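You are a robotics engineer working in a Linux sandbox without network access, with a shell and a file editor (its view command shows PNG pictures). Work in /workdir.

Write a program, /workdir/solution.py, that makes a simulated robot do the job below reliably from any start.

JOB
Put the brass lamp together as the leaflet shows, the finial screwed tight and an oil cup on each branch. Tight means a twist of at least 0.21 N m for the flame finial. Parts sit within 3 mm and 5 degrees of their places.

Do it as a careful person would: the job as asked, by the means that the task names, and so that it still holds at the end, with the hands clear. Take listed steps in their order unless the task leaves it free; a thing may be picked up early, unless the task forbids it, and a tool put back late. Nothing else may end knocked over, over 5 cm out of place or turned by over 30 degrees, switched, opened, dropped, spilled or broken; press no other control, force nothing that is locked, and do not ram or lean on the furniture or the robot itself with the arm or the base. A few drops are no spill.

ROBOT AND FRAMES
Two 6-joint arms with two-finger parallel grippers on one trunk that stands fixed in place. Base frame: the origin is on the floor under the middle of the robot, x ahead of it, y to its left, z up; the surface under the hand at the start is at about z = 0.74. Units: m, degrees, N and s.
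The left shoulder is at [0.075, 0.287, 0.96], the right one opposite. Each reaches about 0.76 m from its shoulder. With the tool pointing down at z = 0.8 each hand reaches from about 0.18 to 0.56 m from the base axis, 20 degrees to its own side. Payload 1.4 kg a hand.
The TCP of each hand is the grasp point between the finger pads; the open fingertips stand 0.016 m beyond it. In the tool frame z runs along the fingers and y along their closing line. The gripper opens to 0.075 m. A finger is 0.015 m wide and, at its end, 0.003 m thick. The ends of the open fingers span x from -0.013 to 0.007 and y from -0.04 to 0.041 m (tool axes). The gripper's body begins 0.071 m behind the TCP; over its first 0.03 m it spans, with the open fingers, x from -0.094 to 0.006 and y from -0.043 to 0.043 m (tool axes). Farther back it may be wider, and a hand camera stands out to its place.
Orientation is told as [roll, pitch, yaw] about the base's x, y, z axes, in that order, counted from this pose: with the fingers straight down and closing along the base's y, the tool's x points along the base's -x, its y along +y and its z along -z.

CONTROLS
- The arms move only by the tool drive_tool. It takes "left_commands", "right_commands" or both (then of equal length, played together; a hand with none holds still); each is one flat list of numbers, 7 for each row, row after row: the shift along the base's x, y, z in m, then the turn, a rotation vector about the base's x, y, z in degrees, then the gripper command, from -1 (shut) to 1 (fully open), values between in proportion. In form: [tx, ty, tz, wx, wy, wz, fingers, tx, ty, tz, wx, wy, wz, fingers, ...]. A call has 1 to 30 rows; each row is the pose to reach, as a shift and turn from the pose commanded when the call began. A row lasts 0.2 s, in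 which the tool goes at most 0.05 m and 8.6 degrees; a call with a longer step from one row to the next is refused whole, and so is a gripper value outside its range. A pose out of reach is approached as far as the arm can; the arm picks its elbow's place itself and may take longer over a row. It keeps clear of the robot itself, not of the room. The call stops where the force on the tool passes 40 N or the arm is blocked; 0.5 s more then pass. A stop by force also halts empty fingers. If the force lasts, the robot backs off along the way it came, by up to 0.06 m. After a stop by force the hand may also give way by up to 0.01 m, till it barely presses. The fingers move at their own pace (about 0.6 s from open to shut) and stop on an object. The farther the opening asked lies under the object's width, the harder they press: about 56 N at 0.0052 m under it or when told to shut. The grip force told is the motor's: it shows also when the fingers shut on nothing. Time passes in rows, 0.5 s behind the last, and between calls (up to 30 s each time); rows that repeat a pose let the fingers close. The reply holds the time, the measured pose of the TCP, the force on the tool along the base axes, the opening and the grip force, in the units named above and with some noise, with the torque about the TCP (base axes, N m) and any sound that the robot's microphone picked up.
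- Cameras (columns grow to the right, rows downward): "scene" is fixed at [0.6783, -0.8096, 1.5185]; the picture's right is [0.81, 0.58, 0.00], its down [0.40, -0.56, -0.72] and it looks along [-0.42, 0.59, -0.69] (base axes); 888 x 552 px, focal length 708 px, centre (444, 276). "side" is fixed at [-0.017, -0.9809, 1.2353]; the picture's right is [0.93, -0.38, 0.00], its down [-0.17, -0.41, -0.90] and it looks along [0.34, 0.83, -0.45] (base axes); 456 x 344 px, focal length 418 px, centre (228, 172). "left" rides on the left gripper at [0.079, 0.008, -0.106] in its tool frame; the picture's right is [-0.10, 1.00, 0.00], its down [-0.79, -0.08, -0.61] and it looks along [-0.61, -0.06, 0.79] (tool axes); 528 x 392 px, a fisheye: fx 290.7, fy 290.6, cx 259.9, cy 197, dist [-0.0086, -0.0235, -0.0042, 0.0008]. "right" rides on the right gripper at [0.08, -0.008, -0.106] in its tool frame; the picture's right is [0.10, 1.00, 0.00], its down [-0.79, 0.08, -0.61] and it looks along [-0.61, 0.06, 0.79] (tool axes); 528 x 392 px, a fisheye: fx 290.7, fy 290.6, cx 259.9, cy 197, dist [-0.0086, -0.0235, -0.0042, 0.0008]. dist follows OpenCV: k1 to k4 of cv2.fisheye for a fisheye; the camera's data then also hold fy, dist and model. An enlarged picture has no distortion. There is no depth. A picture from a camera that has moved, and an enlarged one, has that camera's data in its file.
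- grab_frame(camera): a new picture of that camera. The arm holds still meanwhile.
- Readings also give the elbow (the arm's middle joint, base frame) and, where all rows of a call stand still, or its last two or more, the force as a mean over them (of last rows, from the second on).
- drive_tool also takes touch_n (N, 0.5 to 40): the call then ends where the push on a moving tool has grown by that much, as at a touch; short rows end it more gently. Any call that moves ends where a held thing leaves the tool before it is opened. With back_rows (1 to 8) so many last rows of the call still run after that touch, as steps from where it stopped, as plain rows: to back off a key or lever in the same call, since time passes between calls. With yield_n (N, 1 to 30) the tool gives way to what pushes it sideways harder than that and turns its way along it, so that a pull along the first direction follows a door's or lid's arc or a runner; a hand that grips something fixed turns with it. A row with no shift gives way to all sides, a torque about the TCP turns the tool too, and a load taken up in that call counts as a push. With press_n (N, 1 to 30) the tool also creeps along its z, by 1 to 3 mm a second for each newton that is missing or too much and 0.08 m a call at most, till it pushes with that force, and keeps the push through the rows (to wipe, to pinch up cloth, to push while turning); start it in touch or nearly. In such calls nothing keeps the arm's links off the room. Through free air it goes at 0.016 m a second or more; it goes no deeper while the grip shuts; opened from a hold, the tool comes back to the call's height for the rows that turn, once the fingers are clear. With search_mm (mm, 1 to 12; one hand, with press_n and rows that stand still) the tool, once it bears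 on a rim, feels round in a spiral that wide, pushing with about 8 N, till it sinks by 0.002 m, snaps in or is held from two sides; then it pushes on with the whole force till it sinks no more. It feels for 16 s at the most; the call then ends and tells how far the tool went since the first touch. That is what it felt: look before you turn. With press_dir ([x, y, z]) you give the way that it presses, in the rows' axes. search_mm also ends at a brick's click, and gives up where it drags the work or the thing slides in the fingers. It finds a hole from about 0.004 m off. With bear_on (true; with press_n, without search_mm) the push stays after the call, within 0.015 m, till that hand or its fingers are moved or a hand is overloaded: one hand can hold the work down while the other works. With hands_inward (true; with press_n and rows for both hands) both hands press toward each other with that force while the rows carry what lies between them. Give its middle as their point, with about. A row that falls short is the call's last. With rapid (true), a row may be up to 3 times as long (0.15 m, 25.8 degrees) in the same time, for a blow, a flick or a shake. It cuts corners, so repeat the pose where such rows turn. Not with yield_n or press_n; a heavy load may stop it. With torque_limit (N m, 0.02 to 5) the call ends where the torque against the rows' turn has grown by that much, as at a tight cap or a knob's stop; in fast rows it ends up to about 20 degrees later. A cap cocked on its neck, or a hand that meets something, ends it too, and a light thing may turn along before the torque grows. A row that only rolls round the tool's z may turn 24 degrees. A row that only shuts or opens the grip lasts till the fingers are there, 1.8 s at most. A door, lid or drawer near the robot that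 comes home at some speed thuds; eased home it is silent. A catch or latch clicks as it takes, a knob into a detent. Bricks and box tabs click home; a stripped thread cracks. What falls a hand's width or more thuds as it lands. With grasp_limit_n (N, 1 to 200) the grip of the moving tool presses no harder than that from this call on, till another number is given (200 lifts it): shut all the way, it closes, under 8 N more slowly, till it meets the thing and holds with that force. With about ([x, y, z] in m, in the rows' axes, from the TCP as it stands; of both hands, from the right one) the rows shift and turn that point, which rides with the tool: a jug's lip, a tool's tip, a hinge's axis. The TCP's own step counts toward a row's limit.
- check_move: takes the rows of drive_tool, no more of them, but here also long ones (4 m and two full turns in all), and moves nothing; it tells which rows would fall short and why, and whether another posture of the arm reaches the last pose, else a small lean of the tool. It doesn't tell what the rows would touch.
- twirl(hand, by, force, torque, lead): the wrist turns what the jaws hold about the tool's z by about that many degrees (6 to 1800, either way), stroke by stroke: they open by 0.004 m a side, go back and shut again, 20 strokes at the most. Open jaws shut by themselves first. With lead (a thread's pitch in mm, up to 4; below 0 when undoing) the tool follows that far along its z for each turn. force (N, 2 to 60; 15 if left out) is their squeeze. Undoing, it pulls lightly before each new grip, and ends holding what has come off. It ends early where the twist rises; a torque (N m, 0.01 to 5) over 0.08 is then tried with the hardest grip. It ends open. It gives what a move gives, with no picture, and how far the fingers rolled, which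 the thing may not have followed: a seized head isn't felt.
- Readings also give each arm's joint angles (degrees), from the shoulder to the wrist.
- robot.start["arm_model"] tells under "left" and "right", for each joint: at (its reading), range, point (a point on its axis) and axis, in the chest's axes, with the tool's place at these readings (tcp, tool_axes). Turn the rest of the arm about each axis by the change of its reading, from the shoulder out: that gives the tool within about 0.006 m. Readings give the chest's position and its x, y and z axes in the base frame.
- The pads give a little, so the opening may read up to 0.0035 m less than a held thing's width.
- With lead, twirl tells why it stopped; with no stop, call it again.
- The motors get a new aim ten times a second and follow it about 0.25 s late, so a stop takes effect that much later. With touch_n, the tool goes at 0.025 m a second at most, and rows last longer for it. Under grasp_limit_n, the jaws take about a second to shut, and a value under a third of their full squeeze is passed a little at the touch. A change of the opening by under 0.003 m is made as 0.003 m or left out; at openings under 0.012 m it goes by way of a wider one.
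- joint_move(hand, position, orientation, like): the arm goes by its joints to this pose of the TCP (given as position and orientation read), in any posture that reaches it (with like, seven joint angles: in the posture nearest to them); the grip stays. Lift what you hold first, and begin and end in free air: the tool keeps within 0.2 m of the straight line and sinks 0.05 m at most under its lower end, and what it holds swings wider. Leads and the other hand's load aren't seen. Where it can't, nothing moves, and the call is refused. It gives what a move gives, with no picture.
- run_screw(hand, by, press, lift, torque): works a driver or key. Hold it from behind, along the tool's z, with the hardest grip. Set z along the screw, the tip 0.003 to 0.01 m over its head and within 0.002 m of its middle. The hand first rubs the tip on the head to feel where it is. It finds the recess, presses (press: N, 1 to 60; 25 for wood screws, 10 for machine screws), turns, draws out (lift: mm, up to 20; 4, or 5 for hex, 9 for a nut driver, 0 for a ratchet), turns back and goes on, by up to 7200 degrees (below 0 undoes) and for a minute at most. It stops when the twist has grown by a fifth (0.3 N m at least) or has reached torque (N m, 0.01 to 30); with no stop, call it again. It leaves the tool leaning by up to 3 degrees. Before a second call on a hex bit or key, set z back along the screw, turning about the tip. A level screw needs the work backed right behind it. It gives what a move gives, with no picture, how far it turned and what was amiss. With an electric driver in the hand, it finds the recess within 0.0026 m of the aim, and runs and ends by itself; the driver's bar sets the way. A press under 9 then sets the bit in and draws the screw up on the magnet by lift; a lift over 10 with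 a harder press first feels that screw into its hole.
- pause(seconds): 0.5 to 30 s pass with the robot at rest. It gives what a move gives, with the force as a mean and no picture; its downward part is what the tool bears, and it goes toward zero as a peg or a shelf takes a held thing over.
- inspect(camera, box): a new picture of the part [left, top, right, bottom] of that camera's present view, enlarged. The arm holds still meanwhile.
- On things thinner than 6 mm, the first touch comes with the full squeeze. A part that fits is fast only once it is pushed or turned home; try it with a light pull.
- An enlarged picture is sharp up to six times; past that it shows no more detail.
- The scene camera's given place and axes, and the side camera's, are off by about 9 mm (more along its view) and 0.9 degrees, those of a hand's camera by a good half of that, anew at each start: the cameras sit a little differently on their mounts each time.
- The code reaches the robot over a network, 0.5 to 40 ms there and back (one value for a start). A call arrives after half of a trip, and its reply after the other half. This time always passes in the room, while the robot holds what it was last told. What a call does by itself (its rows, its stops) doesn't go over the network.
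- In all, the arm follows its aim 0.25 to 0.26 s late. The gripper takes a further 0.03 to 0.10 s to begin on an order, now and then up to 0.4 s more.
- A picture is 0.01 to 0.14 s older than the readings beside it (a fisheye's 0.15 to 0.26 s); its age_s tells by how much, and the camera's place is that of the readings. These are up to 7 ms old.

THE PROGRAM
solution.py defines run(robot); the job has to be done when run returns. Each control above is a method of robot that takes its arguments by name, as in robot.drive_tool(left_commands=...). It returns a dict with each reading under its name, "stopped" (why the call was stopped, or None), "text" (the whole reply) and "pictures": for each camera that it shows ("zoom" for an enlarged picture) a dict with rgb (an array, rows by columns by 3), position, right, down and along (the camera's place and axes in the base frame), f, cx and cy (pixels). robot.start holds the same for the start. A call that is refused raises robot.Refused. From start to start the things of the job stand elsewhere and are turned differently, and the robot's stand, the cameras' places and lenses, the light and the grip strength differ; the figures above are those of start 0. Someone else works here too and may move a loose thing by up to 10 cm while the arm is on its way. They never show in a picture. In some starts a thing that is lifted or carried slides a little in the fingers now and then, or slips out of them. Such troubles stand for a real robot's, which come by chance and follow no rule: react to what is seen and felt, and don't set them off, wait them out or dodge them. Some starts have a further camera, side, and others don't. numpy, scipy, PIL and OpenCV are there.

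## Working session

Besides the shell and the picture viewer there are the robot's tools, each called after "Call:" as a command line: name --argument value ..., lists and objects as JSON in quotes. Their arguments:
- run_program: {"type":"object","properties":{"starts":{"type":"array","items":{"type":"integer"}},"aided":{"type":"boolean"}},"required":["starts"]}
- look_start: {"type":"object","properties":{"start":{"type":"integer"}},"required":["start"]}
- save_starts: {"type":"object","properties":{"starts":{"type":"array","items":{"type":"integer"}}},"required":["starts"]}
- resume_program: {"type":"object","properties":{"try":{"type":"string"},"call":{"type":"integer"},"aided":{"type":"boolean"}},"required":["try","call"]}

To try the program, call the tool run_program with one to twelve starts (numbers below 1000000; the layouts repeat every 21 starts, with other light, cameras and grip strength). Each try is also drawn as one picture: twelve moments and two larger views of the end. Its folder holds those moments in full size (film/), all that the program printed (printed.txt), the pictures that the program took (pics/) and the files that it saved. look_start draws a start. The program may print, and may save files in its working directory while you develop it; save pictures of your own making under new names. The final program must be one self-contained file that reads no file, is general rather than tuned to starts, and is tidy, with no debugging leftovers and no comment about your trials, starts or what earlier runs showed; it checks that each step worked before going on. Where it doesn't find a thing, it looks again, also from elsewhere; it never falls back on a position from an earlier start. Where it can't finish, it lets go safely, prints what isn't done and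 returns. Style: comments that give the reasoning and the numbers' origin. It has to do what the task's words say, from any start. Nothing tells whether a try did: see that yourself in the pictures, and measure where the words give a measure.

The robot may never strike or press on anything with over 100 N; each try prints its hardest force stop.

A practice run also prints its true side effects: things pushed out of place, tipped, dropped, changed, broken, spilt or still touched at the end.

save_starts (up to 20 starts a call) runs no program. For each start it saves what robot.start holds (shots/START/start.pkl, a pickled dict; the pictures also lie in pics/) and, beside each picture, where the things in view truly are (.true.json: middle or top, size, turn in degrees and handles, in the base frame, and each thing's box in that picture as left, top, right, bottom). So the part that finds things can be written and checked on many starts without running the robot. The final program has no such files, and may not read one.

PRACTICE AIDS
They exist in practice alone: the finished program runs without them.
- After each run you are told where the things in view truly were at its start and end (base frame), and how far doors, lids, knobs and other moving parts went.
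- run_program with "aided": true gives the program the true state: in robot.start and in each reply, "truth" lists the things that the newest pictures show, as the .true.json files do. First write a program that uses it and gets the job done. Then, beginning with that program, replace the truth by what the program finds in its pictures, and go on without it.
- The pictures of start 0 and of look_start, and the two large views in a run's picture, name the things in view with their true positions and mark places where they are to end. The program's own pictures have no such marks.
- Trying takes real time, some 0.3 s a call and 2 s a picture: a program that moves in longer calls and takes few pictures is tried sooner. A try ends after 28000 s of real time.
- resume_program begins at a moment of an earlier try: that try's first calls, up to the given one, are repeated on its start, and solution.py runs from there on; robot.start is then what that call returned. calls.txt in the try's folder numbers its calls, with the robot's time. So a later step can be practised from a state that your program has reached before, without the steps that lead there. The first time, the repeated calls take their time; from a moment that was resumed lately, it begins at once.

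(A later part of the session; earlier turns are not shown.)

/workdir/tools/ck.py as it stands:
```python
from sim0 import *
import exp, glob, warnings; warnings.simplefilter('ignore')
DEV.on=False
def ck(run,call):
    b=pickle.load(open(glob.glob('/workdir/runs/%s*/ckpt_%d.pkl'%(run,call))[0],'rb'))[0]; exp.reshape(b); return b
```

```bash
cd /workdir; ls; wc -l src/*.py
```

```text
pics
runs
shots
solution.py
src
start0
tools
v
   264 src/arm.py
    46 src/arm0.py
    95 src/belief.py
   205 src/bench.py
    45 src/dev.py
    14 src/dims.py
   191 src/edges.py
    64 src/exp.py
   289 src/finding.py
   251 src/fit.py
    83 src/grips.py
   282 src/job.py
   146 src/kin.py
    15 src/main.py
    80 src/models.py
   437 src/moves.py
   127 src/plan.py
   193 src/shapes.py
   137 src/space.py
   220 src/turns.py
    51 src/view.py
  3235 total
```

```bash
cd /workdir; cat src/job.py
```

```text
from turns import *
from finding import *


# --- The job -------------------------------------------------------------------------------------------------

YAWS = turn(UP, np.arange(0, 360, 15.0))
SOCKETS = pose(turn(UP, np.arange(0, 360, 90.0))) @ pose(p=[0.0185, 0, 0.018])
PIN = [0.06, 0, 0.0217]     # where a cup sits on its branch
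TRIES = 12      # at one step, counting those that only make it possible


def seats_for(bench, kind):
    """The free places on the lamp for a part of this kind."""
    taken = bench.fitted(kind)
    if kind == 'branch':
        places = [T for T in SOCKETS if all(norm(T[:2, 3] - other.frame.local[:2, 3]) > 0.01 for other in taken)]
        return Seats(kind, bench.fitted('ring') * len(places), places)
    if kind == 'cup':
        free = [branch for branch in bench.fitted('branch') if all(cup.frame.parent is not branch.frame for cup in taken)]
        return Seats(kind, [branch for branch in free for _ in YAWS], np.tile(pose(YAWS, PIN), (len(free), 1, 1)))
    return Seats(kind, bench.fitted('foot') * len(YAWS), pose(YAWS, [0, 0, LEVELS[kind]]))


def lamp_to_be(bench, kind):
    """Points of the lamp as it will stand when a part of this kind is due, its branches turned any way."""
    clouds = [np.zeros((0, 3))]
    for earlier in dict.fromkeys(ORDER[:ORDER.index(kind) + (kind in PEGS)]):
        places = pose(p=[0, 0, LEVELS.get(earlier, LEVELS['ring'])])
        if earlier in PEGS:
            places = places @ pose(YAWS) @ SOCKETS[0] @ pose(p=np.multiply(PIN, earlier == 'cup'))
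        clouds.append(apply(bench.fitted('foot')[0].T @ places, SHAPE[earlier].skin()[::8]).reshape(-1, 3))
    return np.vstack(clouds)


@contextmanager
def supposing(bench, points=np.zeros((0, 3)), ring=0.0):
    """Plan as if these points were in the way, too, and the ring were turned by so many degrees."""
    frame = bench.fitted('ring')[0].frame if ring else bench.fitted('foot')[0].frame
    before = bench.clutter, frame.local
    bench.clutter, frame.local = np.vstack([bench.clutter, points]), frame.local @ pose(turn(UP, ring))
    try:
        yield
    finally:
        bench.clutter, frame.local = before


def free_spots(bench, thing, count=10):
    """So many free places on the table near the arms, each with the thing turned and laid in all ways."""
    foot = bench.fitted('foot')[0].T[:3, 3]
    others = np.vstack([bench.clutter] + [t.skin() for t in bench.things if t is not thing])
    room = cKDTree(others[:, :2]).query(PLACES[:, :2])[0] - thing.shape.radius
    margin = -(PLACES[:, :2] @ bench.ground[:, :2].T + bench.ground[:, 2]).max(1) - thing.shape.radius / 2
    far = norm((PLACES[:, None] - np.array(list(SHOULDER.values())))[..., :2])
    cost = (np.exp(-room / 0.02) * 3 + 50 * (room < 0.012) + np.exp(-margin / 0.01) + np.exp((0.15 - norm(PLACES - foot)) / 0.02)
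            + np.exp((far.min(1) - 0.52) / 0.04) + np.exp((0.27 - far.min(1)) / 0.03))
    chosen = []
    for k in range(count):
        handy = (far.max(1) - 0.58, far[:, 0] - 0.5, far[:, 1] - 0.5)[k % 3]     # for both arms, or for one
        chosen.append(PLACES[np.argmin(cost + np.minimum(np.exp(handy / 0.03), 4))])
        cost = cost + 9 * (norm(PLACES - chosen[-1]) < 0.06)
    yaws = turn(UP, np.arange(0, 360, 30.0))
    poses = [laid(thing.kind, rest, yaws, place) for place in chosen for rest in RESTS[thing.kind][:PUT_WAYS.get(thing.kind, 1)]]
    return np.vstack(poses)


def shift_part(bench, thing, seats, direct=np.inf):
    """Move a part on the table to where it is better to take for the seats; false if nothing is gained."""
    spots = free_spots(bench, thing, 4 if seats and direct < np.inf else 10)
    onward = np.zeros(len(spots))
    if seats:
        alike = 12 if thing.kind in ROUND else 1
        onward = np.repeat([Way(bench, thing, seats, T, FAIR + 2, 120).cost for T in spots[::alike]], alike)
    way = Way(bench, thing, Spots(spots, 2 * onward, drop=0.002))
    log('RELAY', thing.kind, direct, onward.min(), way.cost, way.arm and (way.arm.side, onward[way.seat]))  # DEV
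    if not way.arm or onward[way.seat] > direct - 0.8:
        return False
    take(bench, way.arm, thing, way.grip)
    put_down(bench, way.arm, spots, 2 * onward)
    thing.failures.pop()
    return True


def neighbours(bench, thing):
    """The loose parts that may be in the hand's way at this one, the nearest first."""
    def apart(other):
        return norm(other.centre - thing.centre) - other.shape.radius

    return sorted((t for t in bench.things if t.kind in ORDER and not t.fitted and t is not thing and apart(t) < 0.13), key=apart)


def effort(bench, thing, ignore=()):
    return Way(bench, thing, Spots(thing.T[None], ignore=ignore)).cost


def ease(bench, thing):
    """Make a part easier to take: clear a neighbour away if that is what it needs, else rake it nearer."""
    others = neighbours(bench, thing)
    crowded = effort(bench, thing, others) < min(effort(bench, thing) - 0.5, FAIR + 1)
    stroke = () if crowded else best_rake(bench, thing)
    if stroke:
        return rake(bench, thing, *stroke)
    if not any(shift_part(bench, other, None) for other in sorted(others, key=lambda t: round(min(effort(bench, thing, [t]), 9)))):
        raise Trouble(f'the {thing.kind} is out of reach')


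def fetch(bench, thing):
    """Bring a part nearer if it would be hard to take once the lamp has grown."""
    for _ in range(8):
        try:
            find_all(bench)
            with supposing(bench, lamp_to_be(bench, thing.kind)):
                cost = effort(bench, thing, neighbours(bench, thing))
            log('fetch', thing.kind, cost)  # DEV
            if cost < FAIR + 1:
                return
            DEV.save(bench)  # DEV
            if not shift_part(bench, thing, None):
                ease(bench, thing)
        except Trouble as trouble:
            log('TROUBLE', trouble)  # DEV
            recover(bench)


def ring_turns(bench):
    """Turns of the ring to think of, the smallest first. It is led by a branch, so it needs one."""
    return sorted(range(-160, 181, 20), key=abs) if 0 < len(bench.fitted('branch')) < 4 else [0]


def advance(bench, kind):
    """Take one step toward fitting a part of this kind: fit it, or make that possible."""
    seats, best = seats_for(bench, kind), (np.inf, None, None, 0)
    for degrees in ring_turns(bench):
        toll = 0.5 * bool(degrees) + abs(degrees) / 250
        with supposing(bench, ring=degrees):
            for thing in bench.loose(kind):
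                way = Way(bench, thing, seats, limit=best[0] - toll)
                best = (way.cost + toll, thing, way, degrees) if way.arm else best
        if best[0] < toll + 1.6:
            break
    cost, thing, way, degrees = best
    log('PLAN', kind, cost, way and (way.arm.side, way.grip, way.seat), degrees)  # DEV
    if way is None or way.cost > FAIR:
        anywhere = seats
        if len(ring_turns(bench)) > 1:
            anywhere = Seats(kind, bench.fitted('ring') * 12, pose(YAWS[::2]) @ SOCKETS[0], ignore=bench.fitted(kind))
        for other in sorted(bench.loose(kind), key=lambda t: t is not thing):
            if shift_part(bench, other, anywhere, way.cost if way else np.inf):
                return
    if way is None:
        return ease(bench, min(bench.loose(kind), key=lambda t: effort(bench, t, neighbours(bench, t))))
    if degrees:
        return turn_ring(bench, degrees)
    take(bench, way.arm, thing, way.grip)
    try:
        fitting = Fitting(bench, way.arm, seats)
    except Trouble:     # it sits in the fingers otherwise than planned
        return put_down(bench, way.arm, free_spots(bench, thing))
    fitting.run()


def aim_branches(bench):
    """Turn the ring so that all four pins are in reach, as it will not turn once the finial is tight."""
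    grips, costs = Grips.of('cup'), []
    plain = np.flatnonzero((grips.cost < 0.3) & (grips.T[:, 2, 2] < -0.65) & (grips.T[:, 2, 0] < 0.3))
    turns = range(-45, 45, 10)
    for degrees in (0, *turns):
        with supposing(bench, lamp_top(bench), degrees):
            spaces, worst = [Space(bench, arm, other=False) for arm in bench.arms], 0
            for branch in bench.fitted('branch'):
                seats, cost = Seats('cup', [branch] * 6, pose(YAWS[:6], PIN)), 9
                T, pads = seats.poses @ grips.T[plain, None], grips.pad[plain]
                for space in spaces:
                    cost = cheapest(seats.bound(space.arm, T, pads[:, None]),
                                    lambda i, j: seats.surcharge(space, T[i, j], pads[i], 0.047), cost)[0]
                worst = max(worst, cost)
        costs.append(worst + 0.4 * bool(degrees))
        if costs[0] < 0.8:
            break
    log('AIM', np.array(costs))  # DEV
    bench.aimed = True
    turn_ring(bench, (0, *turns)[np.argmin(costs)])


def lamp_top(bench):
    foot = bench.fitted('foot')[0].T
    return np.vstack([apply(foot @ pose(p=[0, 0, LEVELS[kind]]), SHAPE[kind].skin()) for kind in ('bowl', 'bead', 'finial')])


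def recover(bench):
    """After a mishap: put down what is held, note what has slipped, and get the hands into the open."""
    for arm in sorted(bench.arms, key=lambda arm: arm.held is None):
        for attempt in range(3):
            with suppress(Trouble):
                arm.relax()
                if arm.holds():
                    arm.follow([shifted(arm.T, 0.01 * UP)], free=False)
                    put_down(bench, arm, free_spots(bench, arm.held))
                elif arm.held:
                    arm.held.frame.put(arm.held.T, doubt(0.01, 10))
                    arm.held.lost, arm.held = True, None
                if attempt or Space(bench, arm).clearance(arm.q, arm.width) < 0.01:
                    let_go(bench, arm, 0.004)
                park(bench, arm)
                break


def follow_lamp(bench):
    """After a mishap, make sure of where the lamp stands: it is loose, and may have been pushed or turned."""
    foot, = bench.fitted('foot')
    marks = [foot, *bench.fitted('bowl'), *bench.fitted('dish')]
    for arm in bench.arms:
        arm.mistrust(0.05)
    foot.frame.loosen(resting(0.004, 0))
    for camera in ('scene', *SIDES):
        if camera in SIDES:
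            face(bench, bench.arms[SIDES.index(camera)], foot.centre, whole(foot))
        found = [glance(bench, camera, thing) for thing in marks]
        if False in found and True not in found:
            foot.frame.loosen(resting(0.03, 0))
            log('LAMP MOVED')  # DEV
            found = [glance(bench, camera, thing) for thing in marks]
        if True in found:
            break
    for ring in bench.fitted('ring'):
        ring.frame.loosen(resting(0, 5))
        compare(bench, whole(ring, *bench.fitted('branch')), [camera])


def check_lamp(bench):
    """Look the finished lamp over, with the hands clear. A cup that has come off is put on again."""
    for arm in bench.arms:
        park(bench, arm)
    for cup in bench.fitted('cup'):
        branch, = (thing for thing in bench.things if thing.frame is cup.frame.parent)
        for thing in (cup, branch):
            thing.frame.loosen(doubt(0.0007, 1.5))
        cup.lost = not witnessed(bench, cup, branch)
        if cup.lost or not seated(cup):
            cup.fitted = False
            cup.frame.put(cup.T, doubt(0.002, 2))
            raise Trouble('a cup is not on its seat')
    for arm in bench.arms:
        park(bench, arm)
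    bench.checked = True


def steps_left(bench):
    """What is still to do, in the leaflet's order: the name of each step, and how to get on with it."""
    steps = []
    for n, kind in enumerate(ORDER):
        if kind == 'bowl' and not bench.aimed:
            steps.append(('turning the branches into reach', aim_branches))
        if len(bench.fitted(kind)) <= ORDER[:n].count(kind):
            steps.append((f'fitting a {kind}', partial(advance, kind=kind)))
        if kind == 'finial' and not bench.tight:
            steps.append(('tightening the finial', lambda bench: Spanner(bench).run()))
    return steps + [('looking the lamp over', check_lamp)] * (not bench.checked)


def assemble(bench):
    """Work through the steps, putting things right after each mishap, as long as there is headway."""
    for thing in bench.things:
        if bench.fitted('dish'): break  # DEV
        if thing.kind in ORDER:
            fetch(bench, thing)
    tries = Counter()
    while steps_left(bench):
        left = len(steps_left(bench))
        tries[left] += 1
        if tries[left] > TRIES:
            return
        try:
            DEV.save(bench)  # DEV
            if tries[left] > 1:
                follow_lamp(bench)
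            review(bench, Chart(bench, bench.snap('scene')))
            find_all(bench)
            steps_left(bench)[0][1](bench)
        except Trouble as trouble:
            log('TROUBLE', trouble)  # DEV
            recover(bench)
```

```bash
cd /workdir; cat src/plan.py src/grips.py
```

```text
from grips import *


# --- Choosing arm, grip and seat -----------------------------------------------------------------------------

ORDER = ['dish', 'stout', 'ring', 'slim', *['branch'] * 4, 'bowl', 'bead', 'finial', *['cup'] * 4]     # the leaflet's
ROD = 0.219         # height of the rod's tip
# Height at which each part sits on the rod: the foot's neck, then the parts' own heights added up.
LEVELS = {'dish': 0.0405, 'stout': 0.0605, 'ring': 0.1005, 'slim': 0.1185, 'bowl': 0.1685, 'bead': 0.1945,
          'finial': 0.2085}
STACK = ['foot', *LEVELS]
PEGS = {'branch': 0.016, 'cup': 0.009}      # length of a branch's tenon, and of its pin
FAIR = 2.6      # a way that costs more is so tight or so stretched that a detour is worth looking for


def cheapest(bound, surcharge, limit=np.inf, most=2400):
    """The least bound + surcharge and its place, the slow surcharge being worked out only where it may matter."""
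    best, order = (limit, None), np.argsort(bound, axis=None)
    for start in range(0, min(order.size, most), 40):
        batch = order[start:start + 40]
        batch = batch[bound.flat[batch] < best[0] - 0.05]
        if not len(batch):
            break
        total = bound.flat[batch] + surcharge(*np.unravel_index(batch, bound.shape))
        if total.min() < best[0]:
            best = total.min(), np.unravel_index(batch[total.argmin()], bound.shape)
    return best


class Spots:
    """Poses on the table, to take a thing from or to put it down at.

    drop: how far the fingers may reach under the thing, which then falls that little way."""

    def __init__(self, poses, extra=0.0, ignore=(), drop=0.0):
        self.poses, self.extra, self.ignore, self.drop = poses, extra, ignore, drop

    def bound(self, arm, T, pad):
        cost = strain(arm, T)
        near = np.isfinite(cost)
        centres, radii = hand_balls(T[near], 0.04)
        low = (centres[..., 2] - radii - 0.004 * (SHUT_BALLS[:, 2] < -0.03)).min(-1) - TABLE
        cost[near] += strain(arm, standoff(T[near], 0.04)) / 2 + np.where(low > 0.0008 - self.drop, np.maximum(-500 * low, 0), np.inf)
        return cost + self.extra

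    def surcharge(self, space, T, pad, width):
        q = space.arm.reach(np.array([T, standoff(T, 0.02)]))[0]
        return crowding(space.clearance(q, opened(width), floor=0.005 + self.drop).min(0), 0.003)


class Seats:
    """Poses on the lamp that a part may go to, straight down from depth above; each on its holder."""

    def __init__(self, kind, holders, places, ignore=()):
        self.kind, self.holders, self.places, self.ignore = kind, holders, np.array(places), ignore
        self.depth = PEGS[kind] if kind in PEGS else ROD - LEVELS[kind]

    @property
    def poses(self):
        return np.array([holder.T for holder in self.holders]) @ self.places

    def rest(self, holder, place):
        """How a part comes to rest at a place, and the doubt of that. A branch droops by its tenon's play."""
        droop = turn([0, 1, 0], 3.0 * (self.kind == 'branch'))
        yaw = 0 if self.kind in ROUND else 1.5 if self.kind == 'branch' else 4
        return holder.T @ place @ pose(droop), doubt([0.0005, 0.0005, 0.0015], [1, 1, yaw])

    def swing(self, T, pad):
        """Degrees by which the hand has to swing down round its pinch, lest the rod's tip meet the palm.

        The palm begins 0.056 m behind the pinch; from 66 degrees on, the rod passes in front of it."""
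        over = TABLE + ROD + 0.006 - (T[..., 2, 3] + (T[..., 2, :3] * pad).sum(-1))
        need = np.minimum(np.degrees(np.arccos(0.056 / np.maximum(over, 0.056))), 66)
        return np.maximum(need - np.degrees(np.arctan2(-T[..., 2, 0], -T[..., 2, 2])), 0) * (need > 0) * (self.kind in LEVELS)

    def bound(self, arm, T, pad):
        swing = self.swing(T, pad)
        top, low = shifted(T, (self.depth + 0.02) * UP), strain(arm, swung(T, pad, swing))
        # A part that is let go on the rod before it is down slides the rest of the way: possible, but rough.
        low = np.where(swing > 0, np.minimum(low, 3) + np.maximum(swing - 16, 0) / 20, low)
        return (strain(arm, top) + low) * 0.7

    def surcharge(self, space, T, pad, width):
        top, low = shifted(T, self.depth * UP), swung(T, pad, self.swing(T, pad))
        gap = space.clearance(space.arm.reach(np.array([top, low]))[0], opened(width, 0.003))
        slides = self.swing(T, pad) > 0
        return crowding(gap[0], 0.001) + np.minimum(crowding(gap[1], 0.001), np.where(slides, 2, np.inf))


def swung(T, pad, degrees):
    """The tool swung round the pinch, its camera's side going down."""
    R = turn([0, -1, 0], degrees)
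    return T @ pose(R, pad - (R @ pad[..., None])[..., 0])


class Way:
    """The cheapest way to bring a thing from a pose on the table to one of the goal's poses."""

    def __init__(self, bench, thing, goal, start=None, limit=np.inf, most=1200):
        self.cost, self.arm = limit, None
        grips, table = Grips.of(thing.kind), Spots(thing.T if start is None else start)
        for arm in bench.arms:
            picks = table.poses @ grips.T
            first = grips.cost + table.bound(arm, picks, None) + thing.failed(arm, grips.T)
            usable = np.flatnonzero(np.isfinite(first))
            T, pads, widths = goal.poses @ grips.T[usable, None], grips.pad[usable], grips.width[usable]
            bound = first[usable, None] + goal.bound(arm, T, pads[:, None])
            space = Space(bench, arm, [thing, *goal.ignore], other=False)
            order = np.argsort(bound.min(1, initial=np.inf))[:most]
            for batch in np.split(order, range(40, len(order), 40)):
                batch = batch[bound[batch].min(1, initial=np.inf) < self.cost - 0.05]
                if not len(batch):
                    break
                crowd = table.surcharge(space, picks[usable[batch]], None, widths[batch])
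                cost, place = cheapest(bound[batch] + crowd[:, None], lambda i, j: goal.surcharge(
                    space, T[batch[i], j], pads[batch[i]], widths[batch[i]]), self.cost, 240)
                if place:
                    self.cost, self.arm, self.grip, self.seat = cost, arm, usable[batch[place[0]]], place[1]


def best_seat(bench, arm, goal):
    """The goal's cheapest pose for what the arm holds, as it truly sits in the fingers."""
    T, space = goal.poses @ inv(arm.held.frame.local), Space(bench, arm, other=False)
    place = cheapest(goal.bound(arm, T, arm.pad), lambda j: goal.surcharge(space, T[j], arm.pad, arm.width))[1]
    if not place:
        raise Trouble(f'the {arm.held.kind} cannot be placed as it is held')
    return place[0]
from bench import *


# --- Ways to hold each part ----------------------------------------------------------------------------------

def girdle(height, width, cost=0.0):
    """Pinches across a turned part at one height, from every side."""
    return [((0, 0, height), (np.cos(a), np.sin(a), 0), width, cost) for a in np.radians(np.arange(0, 180, 15))]


def slant(x, z, degrees, width, cost):
    """A pinch within the plane y = 0, which is level while a branch or the finial lies on its side."""
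    return (x, 0, z), tuple(turn([0, -1, 0], degrees)[:, 0]), width, cost


# Each pinch: its middle (mm) and its direction in the part's axes, the width there (mm), and a cost that
# ranks a grip on flat faces or a tall cylinder before one on a lip or a tube.
PINCHES = {
    'dish': girdle(15.5, 24), 'bowl': girdle(21.5, 24), 'ring': girdle(9.5, 58), 'bead': girdle(7, 30),
    'stout': girdle(20, 38.7), 'slim': girdle(25, 26.4),
    'cup': [((1.7 * x, 1.7 * y, 27), (x, y, 0), 46.6, 0) for x, y, _ in circle(1, 0, 5)]
    + [((-18.6 * x, -18.6 * y, 23.5), tuple(unit([x, y, k])), 4 + 5 * k, 1.5 + k) for x, y, _ in circle(1, 0, 5) for k in (0.5, 1)],
    'finial': girdle(5.7, 26) + [((0, 0, 33), (0, 1, 0), 6, 0.3), ((0, 0, 32), (1, 0, 0), 31, 1.0)]
    + [slant(0, 5.7, degrees, 27.6, 1 + abs(degrees) / 30) for degrees in (-30, -15, 15, 30)],
    'branch': [((3.5, 0, 9), (0, 1, 0), 11.6, 0), ((20, 0, 26), (0, 1, 0), 10, 0.6), ((45, 0, 7.5), (0, 1, 0), 10, 0.8),
               ((60, 0, 20.5), (0, 1, 0), 20, 1.0), slant(0, -8.5, 0, 11.8, 0.3), slant(60, 20.5, 0, 20, 1.0),
               slant(60, 20.5, 13, 20, 1.6), slant(60, 20.5, -13, 20, 1.6), slant(8, 19.3, -33, 11.4, 0.8),
               slant(12.4, 24.4, -60, 12.8, 0.7), slant(20.4, 25, 83, 12.7, 0.7), slant(24.9, 24.4, 60, 13.2, 0.7),
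               slant(31.4, 17.1, 30, 10, 0.8), slant(38.3, 9.5, 60, 12.9, 0.7), slant(44, 8.3, 88, 12, 0.8)],
}
# Places on the pads to pinch with (mm, tool axes), and their cost: the deeper, the more room for error.
PADS = (((-2, 0, 4), 0.0), ((0, 0, 8), 0.1), ((0.5, 0, 10.3), 0.2), ((1, 0, 12), 0.4))
SPARE = 0.009       # m between each open finger and the part
COMING = pose(p=np.outer([0, 0.01], -UP))[:, None]      # the open hand at the part, and on its way there


class Grips:
    """All grips on one kind of part that keep the hand off the rest of it; T is the tool in the part's axes."""
    known = {}

    def __init__(self, kind):
        tree, found, tested = cKDTree(SHAPE[kind].skin()), [], {}
        for middle, across, width, cost in PINCHES[kind]:
            first = unit(np.cross(across, UP if abs(across[2]) < 0.9 else [1, 0, 0]))
            ahead = turn(across, np.arange(0, 360, 10)) @ first
            R = np.vstack([np.stack([np.cross(y, ahead), y + 0 * ahead, ahead], -1) for y in np.outer([1, -1], across)])
            for pad, more in PADS:
                T = pose(R, (middle - R @ pad) / 1000)
                case = middle, pad, None if kind in ROUND + ('ring',) else across     # round parts: one side will do
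                if case not in tested:
                    shut, wide = (tree.query(hand_balls(*hand)[0], distance_upper_bound=0.04)[0] - SHUT_BALLS[:, 3]
                                  for hand in ((T, width / 1000 + 0.0025), (T @ COMING, opened(width / 1000))))
                    tested[case] = ((shut[:, :len(TIPS)].min(1) > 0.0003) & (shut[:, len(TIPS):].min(1) > 0.004)
                                    & (wide.min((0, 2)) > 0.0025))
                found += [(G, width / 1000, cost + more, np.array(pad) / 1000) for G in T[tested[case]]]
        self.T, self.width, self.cost, self.pad = map(np.array, zip(*found))

    @classmethod
    def of(cls, kind):
        if kind not in cls.known:
            cls.known[kind] = cls(kind)
        return cls.known[kind]


def opened(width, spare=SPARE):
    return np.minimum(width + 2 * spare, 0.075)


def standoff(T, by):
    """The tool drawn back from a part on the table: half along its fingers, half upward."""
    return shifted(T, by * unit(UP - T[..., :3, 2]))


def strain(arm, T):
    """Cost of tool poses that come near the end of a joint or of the reach; infinite beyond."""
    q, room = arm.reach(T)
    folded = np.maximum(np.abs(q[..., 4] - 90) - 55, 0) / 15    # wrist nearly locked: it swings wide for little
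    return np.where(room > 1, 4 / np.maximum(room, 1) + folded, np.inf)


def crowding(gap, least):
    """Cost of a free distance: infinite under the least, and fading over the next centimetre."""
    return np.where(gap > least, 0.8 * np.exp(np.minimum(least - gap, 0) / 0.004), np.inf)
```

```bash
cd /workdir; cat src/turns.py; cat tools/dryall.sh; cat tools/t14.py
```

```text
from moves import *


# --- Turning things round the rod ----------------------------------------------------------------------------

def wrapped(degrees, period=360):
    return (degrees + period / 2) % period - period / 2


def stretch(good):
    """First and last place of the longest unbroken run of true values."""
    ends = np.flatnonzero(np.diff(np.r_[0, good, 0])).reshape(-1, 2)
    return ends[np.argmax(ends[:, 1] - ends[:, 0])] - [0, 1] if len(ends) else (0, 0)


LEAD = 4.5      # degrees that the hand goes round before it meets the branch: 5 mm at that radius


def nudges(sign):
    """Tool poses, in a branch's axes, with the tips of the shut fingers 5 mm beside its lowest bend."""
    R = np.array([tilted(azimuth, tilt) @ turn(UP, roll) for azimuth in range(0, 360, 20)
                  for tilt in (8, 22, 35, 46, 55) for roll in (-80, -40, 0, 40, 80)])
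    T, tree = pose(R, [0.047, -0.035 * sign, 0.0] - R @ [0, 0, 0.016]), cKDTree(SHAPE['branch'].skin())
    for _ in range(4):
        centres, radii = hand_balls(T, 0.0)
        T = shifted(T, np.outer((tree.query(centres, distance_upper_bound=0.04)[0] - radii).min(1) - 0.005, [0, sign, 0]))
    return T[np.abs(apply(T, [0, 0, 0.012])[:, 1] + 0.015 * sign) < 0.011]


def best_stroke(bench, ring, left):
    """The best way to push a branch round by that many degrees, or by some of them: arm, branch, pose, degrees."""
    branches, G = bench.fitted('branch'), nudges(np.sign(left))
    steps = np.linspace(0, left + LEAD * np.sign(left), int(abs(left) / 8) + 3)
    orbit = np.array([about(ring.T[:3, 3], R) for R in turn(UP, steps)])
    T = orbit @ (np.array([branch.T for branch in branches])[:, None] @ G)[:, :, None]
    best = np.inf, None
    for arm in bench.arms:
        first = strain(arm, standoff(T[:, :, 0], 0.04)) / 2 + [branch.failed(arm, G) for branch in branches]
        worst = np.maximum.accumulate(strain(arm, T), -1) * 1.5
        # The branches go round with the hand, so they matter only at the start.
        usable, later = np.isfinite(first + worst[..., 1]), Space(bench, arm, branches, other=False)
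        q = arm.reach(np.array([T[usable, 0], standoff(T[usable, 0], 0.015)]))[0]
        first[usable] += crowding(Space(bench, arm, other=False).clearance(q, 0.0).min(0), 0.003)
        bound = np.where(np.abs(steps) < 2 * LEAD, np.inf, first[..., None] + worst + np.abs(steps - steps[-1]) / 20)

        def surcharge(i, j, k):
            way = T[i[:, None], j[:, None], (k[:, None] * np.linspace(0, 1, 5)).astype(int)]
            return crowding(later.clearance(arm.reach(way)[0], 0.0).min(1), 0.005)

        cost, place = cheapest(bound, surcharge, best[0])
        if place:
            best = cost, (arm, branches[place[0]], G[place[1]], steps[place[2]])
    if not best[1]:
        raise Trouble('no branch can be reached to turn the ring')
    return best[1]


def turn_ring(bench, degrees):
    """Turn the ring, which is loose on the rod till the finial is tight, by pushing a branch round."""
    ring = bench.fitted('ring')[0]
    goal = heading(ring.T[:3, 0]) + degrees
    for _ in range(5):
        left = wrapped(goal - heading(ring.T[:3, 0]))
        if abs(left) < 8:
            return
        arm, branch, G, by = best_stroke(bench, ring, left)
        log('FORK', left, by, arm.side, G[:3, 2], heading(branch.T[:3, 0]))  # DEV
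        branch.failures.append((arm, G))
        park(bench, bench.other(arm))
        arm.grip(0.0)
        travel(bench, arm, standoff(branch.T @ G, 0.04))
        compare(bench, whole(ring, branch), [arm.side])
        arm.settle(branch.T @ G, 0.002, 2)
        steps = np.r_[np.linspace(0, by, int(abs(by) / 6) + 2)[1:], by - LEAD * np.sign(by)]
        arm.follow([about(ring.T[:3, 3], R) @ branch.T @ G for R in turn(UP, steps)], 0.006)
        branch.failures.pop()
        ring.frame.local = ring.frame.local @ pose(turn(UP, steps[-1]))
        ring.frame.loosen(resting(0.0003, 4))
        for other in bench.fitted('branch'):
            other.frame.loosen(doubt(0.0003, 1.5))
        withdraw(bench, arm)
        if compare(bench, whole(ring, *bench.fitted('branch')), [arm.side, 'scene']).max() < 1:
            raise Trouble('the ring is not to be seen after turning')
        log('   ring', wrapped(goal - heading(ring.T[:3, 0])))  # DEV


class Spanner:
    """The hand as a spanner for the finial.

    The rod's top is mostly too high and too far for the hand to stand over it and twirl, so the hand leans,
    takes the finial by its round base and swings round the rod, stroke by stroke."""
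    OPEN, PAD, PINCH = 0.044, np.array([0, 0, 0.0095]), 0.009     # the fingertips stay clear of the bead
    PITCH = 0.00125     # m a turn: an M8 thread
    # N m, as a mean of three readings that each scatter by 0.04; the task asks for 0.21. A weak grip begins
    # to slide at about the lower figure, and at twice the higher one the whole lamp would turn.
    FIRM, TIGHT = 0.29, 0.36

    def __init__(self, bench):
        self.bench, choices = bench, []
        self.foot, self.bead, self.finial = (bench.fitted(kind)[0] for kind in ('foot', 'bead', 'finial'))
        for arm in bench.arms:
            azimuths = heading(self.foot.T[:3, 3] - SHOULDER[arm.side]) + np.arange(90, -91, -5.0)
            space = Space(bench, arm, [self.finial, self.bead], other=False)
            for self.tilt in (30, 40, 50, 60, 70):
                T = self.hand(azimuths, LEVELS['finial'] + 0.004)
                cost = strain(arm, T)
                good = cost < 0.8
                good[good] = space.clearance(arm.reach(T[good])[0], self.OPEN) > 0.008
                first, last = stretch(good)
                spare = max(last - first - 24, 0) // 2
                arc, middle = slice(first + spare, last - spare + 1), T[(first + last) // 2]
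                cost = 1.5 * cost[arc].mean() + self.tilt / 300 - len(azimuths[arc]) / 12 + self.foot.failed(arm, middle[None])[0]
                choices += [(cost, self.tilt, azimuths[arc], arm, middle)] * (len(azimuths[arc]) > 7)
        if not choices:
            raise Trouble('there is no room to turn the finial')
        _, self.tilt, arc, self.arm, middle = min(choices, key=lambda choice: choice[0])
        self.foot.failures.append((self.arm, middle))
        self.stations, self.errors = np.linspace(arc[0], arc[-1], 5), np.zeros((5, 6))
        self.azimuth = self.door = arc[0]
        log('spanner', self.arm.side, self.tilt, self.stations)  # DEV

    def hand(self, azimuth, height=None):
        R, height = tilted(azimuth, self.tilt), height or self.finial.frame.local[2, 3]
        return pose(R, apply(self.foot.T, [0, 0, height + self.PINCH]) - R @ self.PAD)

    def gap(self):
        return self.finial.T[2, 3] - self.bead.T[2, 3] - (LEVELS['finial'] - LEVELS['bead'])

    def look(self):
        return compare(self.bench, whole(self.bead, self.finial), [self.arm.side])[0, 1] == 1

    def rehearse(self):
        """Go once round the arc with open fingers, and note at each station how the arm's reading errs."""
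        bench, arm = self.bench, self.arm
        park(bench, bench.other(arm))
        arm.grip(self.OPEN)
        poses = self.hand(self.stations)
        ways = [Space(bench, arm).way_out(T, self.OPEN) for T in poses]
        door = np.argmax([min(room, 0.005) + 0.1 * norm(difference(end, poses[k])[:3]) + 0.0001 * k for k, (end, room) in enumerate(ways)])
        at = self.door = self.stations[door]
        outer = ways[door][0]
        travel(bench, arm, outer)
        self.look()
        arm.follow([nudged(self.hand(at), 0.35 * difference(outer, self.hand(at)))])
        if not self.look() and not witnessed(bench, self.finial, self.bead):
            self.finial.fitted, self.finial.lost = False, True
            raise Trouble('the finial is not on the rod')
        if norm(difference(arm.T, self.hand(at))[:3]) > 0.06:
            raise Trouble('the hand does not see the finial')
        for k in range(4, -1, -1):
            arm.follow(self.hand(np.linspace(at, self.stations[k], int(abs(at - self.stations[k]) / 8) + 2)))
            at = self.stations[k]
            self.look()
            self.errors[k] = difference(arm.read, arm.T)

    def swing(self, end, free):
        azimuths = np.linspace(self.azimuth, end, int(abs(end - self.azimuth) / 6) + 2)[1:]
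        errors = np.array([np.interp(-azimuths, -self.stations, e) for e in self.errors.T]).T
        self.arm.steer(inverse(self.arm.side, np.array([*map(nudged, self.hand(azimuths), errors)]))[0], free)
        self.azimuth = end

    def follow_up(self, turned):
        """See how far the finial has gone with a stroke: all the way, or less where the fingers slid."""
        start, frame = self.finial.T, self.finial.frame
        self.foot.frame.loosen(resting(0.0005, 0))
        for share in (1, 0.75, 0.5, 0.25, 0):
            T = pose(turn(UP, -share * turned + heading(start[:3, 0])), start[:3, 3] - UP * self.PITCH * share * turned / 360)
            frame.put(T, doubt([0.0003, 0.0003, 0.0005], [0.5, 0.5, 12]), self.foot.frame)
            if self.look():
                log('   stroke', turned, share, self.gap() * 1000, heading(self.finial.T[:3, 0]))  # DEV
                return True
        frame.put(start, doubt([0.0003, 0.0003, 0.001], [0.5, 0.5, 45]), self.foot.frame)
        return False

    def tighten(self, idle):
        """One stroke in short steps with the hardest grip. True if it ends with the finial tight."""
        arm, twists = self.arm, [0.0, 0.0]
        for end in np.arange(self.azimuth - 5, self.stations[-1] - 1, -5):
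            self.swing(end, False)
            twists.append(arm.twist - idle)
            log('      twist', end, twists[-1], arm.force)  # DEV
            means = np.convolve(twists, np.ones(3) / 3, 'valid')
            if means[-1] > self.TIGHT or means[-1] < means.max() > self.FIRM:
                return True
            arm.working = max(means[-1], 0)
        return False

    def run(self):
        """Run the finial down in a light grip that would slide if it bound, and tighten it in short steps."""
        arm, first, last, idle, unseen = self.arm, self.stations[0], self.stations[-1], [0.0], 0
        self.rehearse()
        for _ in range(4500 // int(first - last)):
            start, near = first, self.gap() < 0.0016 or idle[-1] > np.median(idle) + 0.15
            if near:
                # The flame is wider than the base: begin where the fingers shut beside it, not on its edges.
                starts = np.arange(first, last + 20, -5)
                start = starts[np.argmax(np.abs(wrapped(starts - heading(self.finial.T[:3, 0]), 180)) < 40)]
                self.swing(start, True)
            DEV.width = 0.026  # DEV
            arm.grip(0.0, 200 if near else 12)
            if arm.width < 0.015:
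                raise Trouble('the fingers missed the finial')
            tight = near and self.tighten(np.clip(np.median(idle), 0, 0.15))
            if not near:
                self.swing(last, False)
                idle.append(arm.twist)
            turned = start - self.azimuth
            self.bench.tight = tight and self.gap() < 0.003
            arm.relax()
            arm.grip(self.OPEN)
            self.swing(self.door if tight else first, True)
            unseen = 0 if self.follow_up(turned) else unseen + 1
            if tight:
                withdraw(self.bench, arm)
                if not self.bench.tight:
                    raise Trouble('the finial binds before it is down')
                return
            if unseen > 1:
                raise Trouble('the finial is not to be seen between the fingers')
        raise Trouble('the finial does not get tight')
#!/bin/bash
cd /workdir/tools; export OMP_NUM_THREADS=1 OPENBLAS_NUM_THREADS=1
echo ${@:-$(seq 0 20)} | xargs -n1 -P2 python3 dry.py > ../v/dall.txt 2>&1; sort -n ../v/dall.txt | uniq | tail -25
from ck import *
b=ck('028_start81',223)
thing=max(b.loose('branch'),key=lambda t:t.centre[0])
print(thing.centre*100,[ (a.side,np.degrees(a.errors[:6]),a.errors[6:9]*1000,np.degrees(a.errors[9:12])) for a in b.arms])
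others = neighbours(b, thing); print([(t.kind,t.centre*100) for t in others])
skin, others = thing.skin()[::10, :2], np.vstack([other.skin() for other in b.things if other is not thing])
others = cKDTree(others[others[:, 2] < TABLE + 0.03, :2])
shifts, found = np.vstack([circle(r, 0, 24) for r in (0.03, 0.05, 0.07, 0.1, 0.13, 0.16)]), []
far = np.min([norm((thing.centre + shifts - shoulder)[:, :2]) for shoulder in SHOULDER.values()], 0)
print(np.sum(far<.67))
for shift in shifts[np.argsort(norm(shifts) + 2 * np.maximum(far, 0.6))[:np.sum(far < 0.67)]]:
    room = others.query(skin + np.linspace(0, 1, 12)[:, None, None] * shift[:2])[0].min(1)
    there, out, length = shifted(thing.T, shift), -unit(shift), min(norm(shift), 0.06) + 0.02
    ok=room.min() > min(0.012, room[0] - 0.002)
    print(shift*100,ok,ok and Way(b, thing, Spots(there[None]), there, FAIR + 0.6, 200).cost, ok and [(c,a.side) for c,a,T in rake_strokes(b,thing,out,length)])
```

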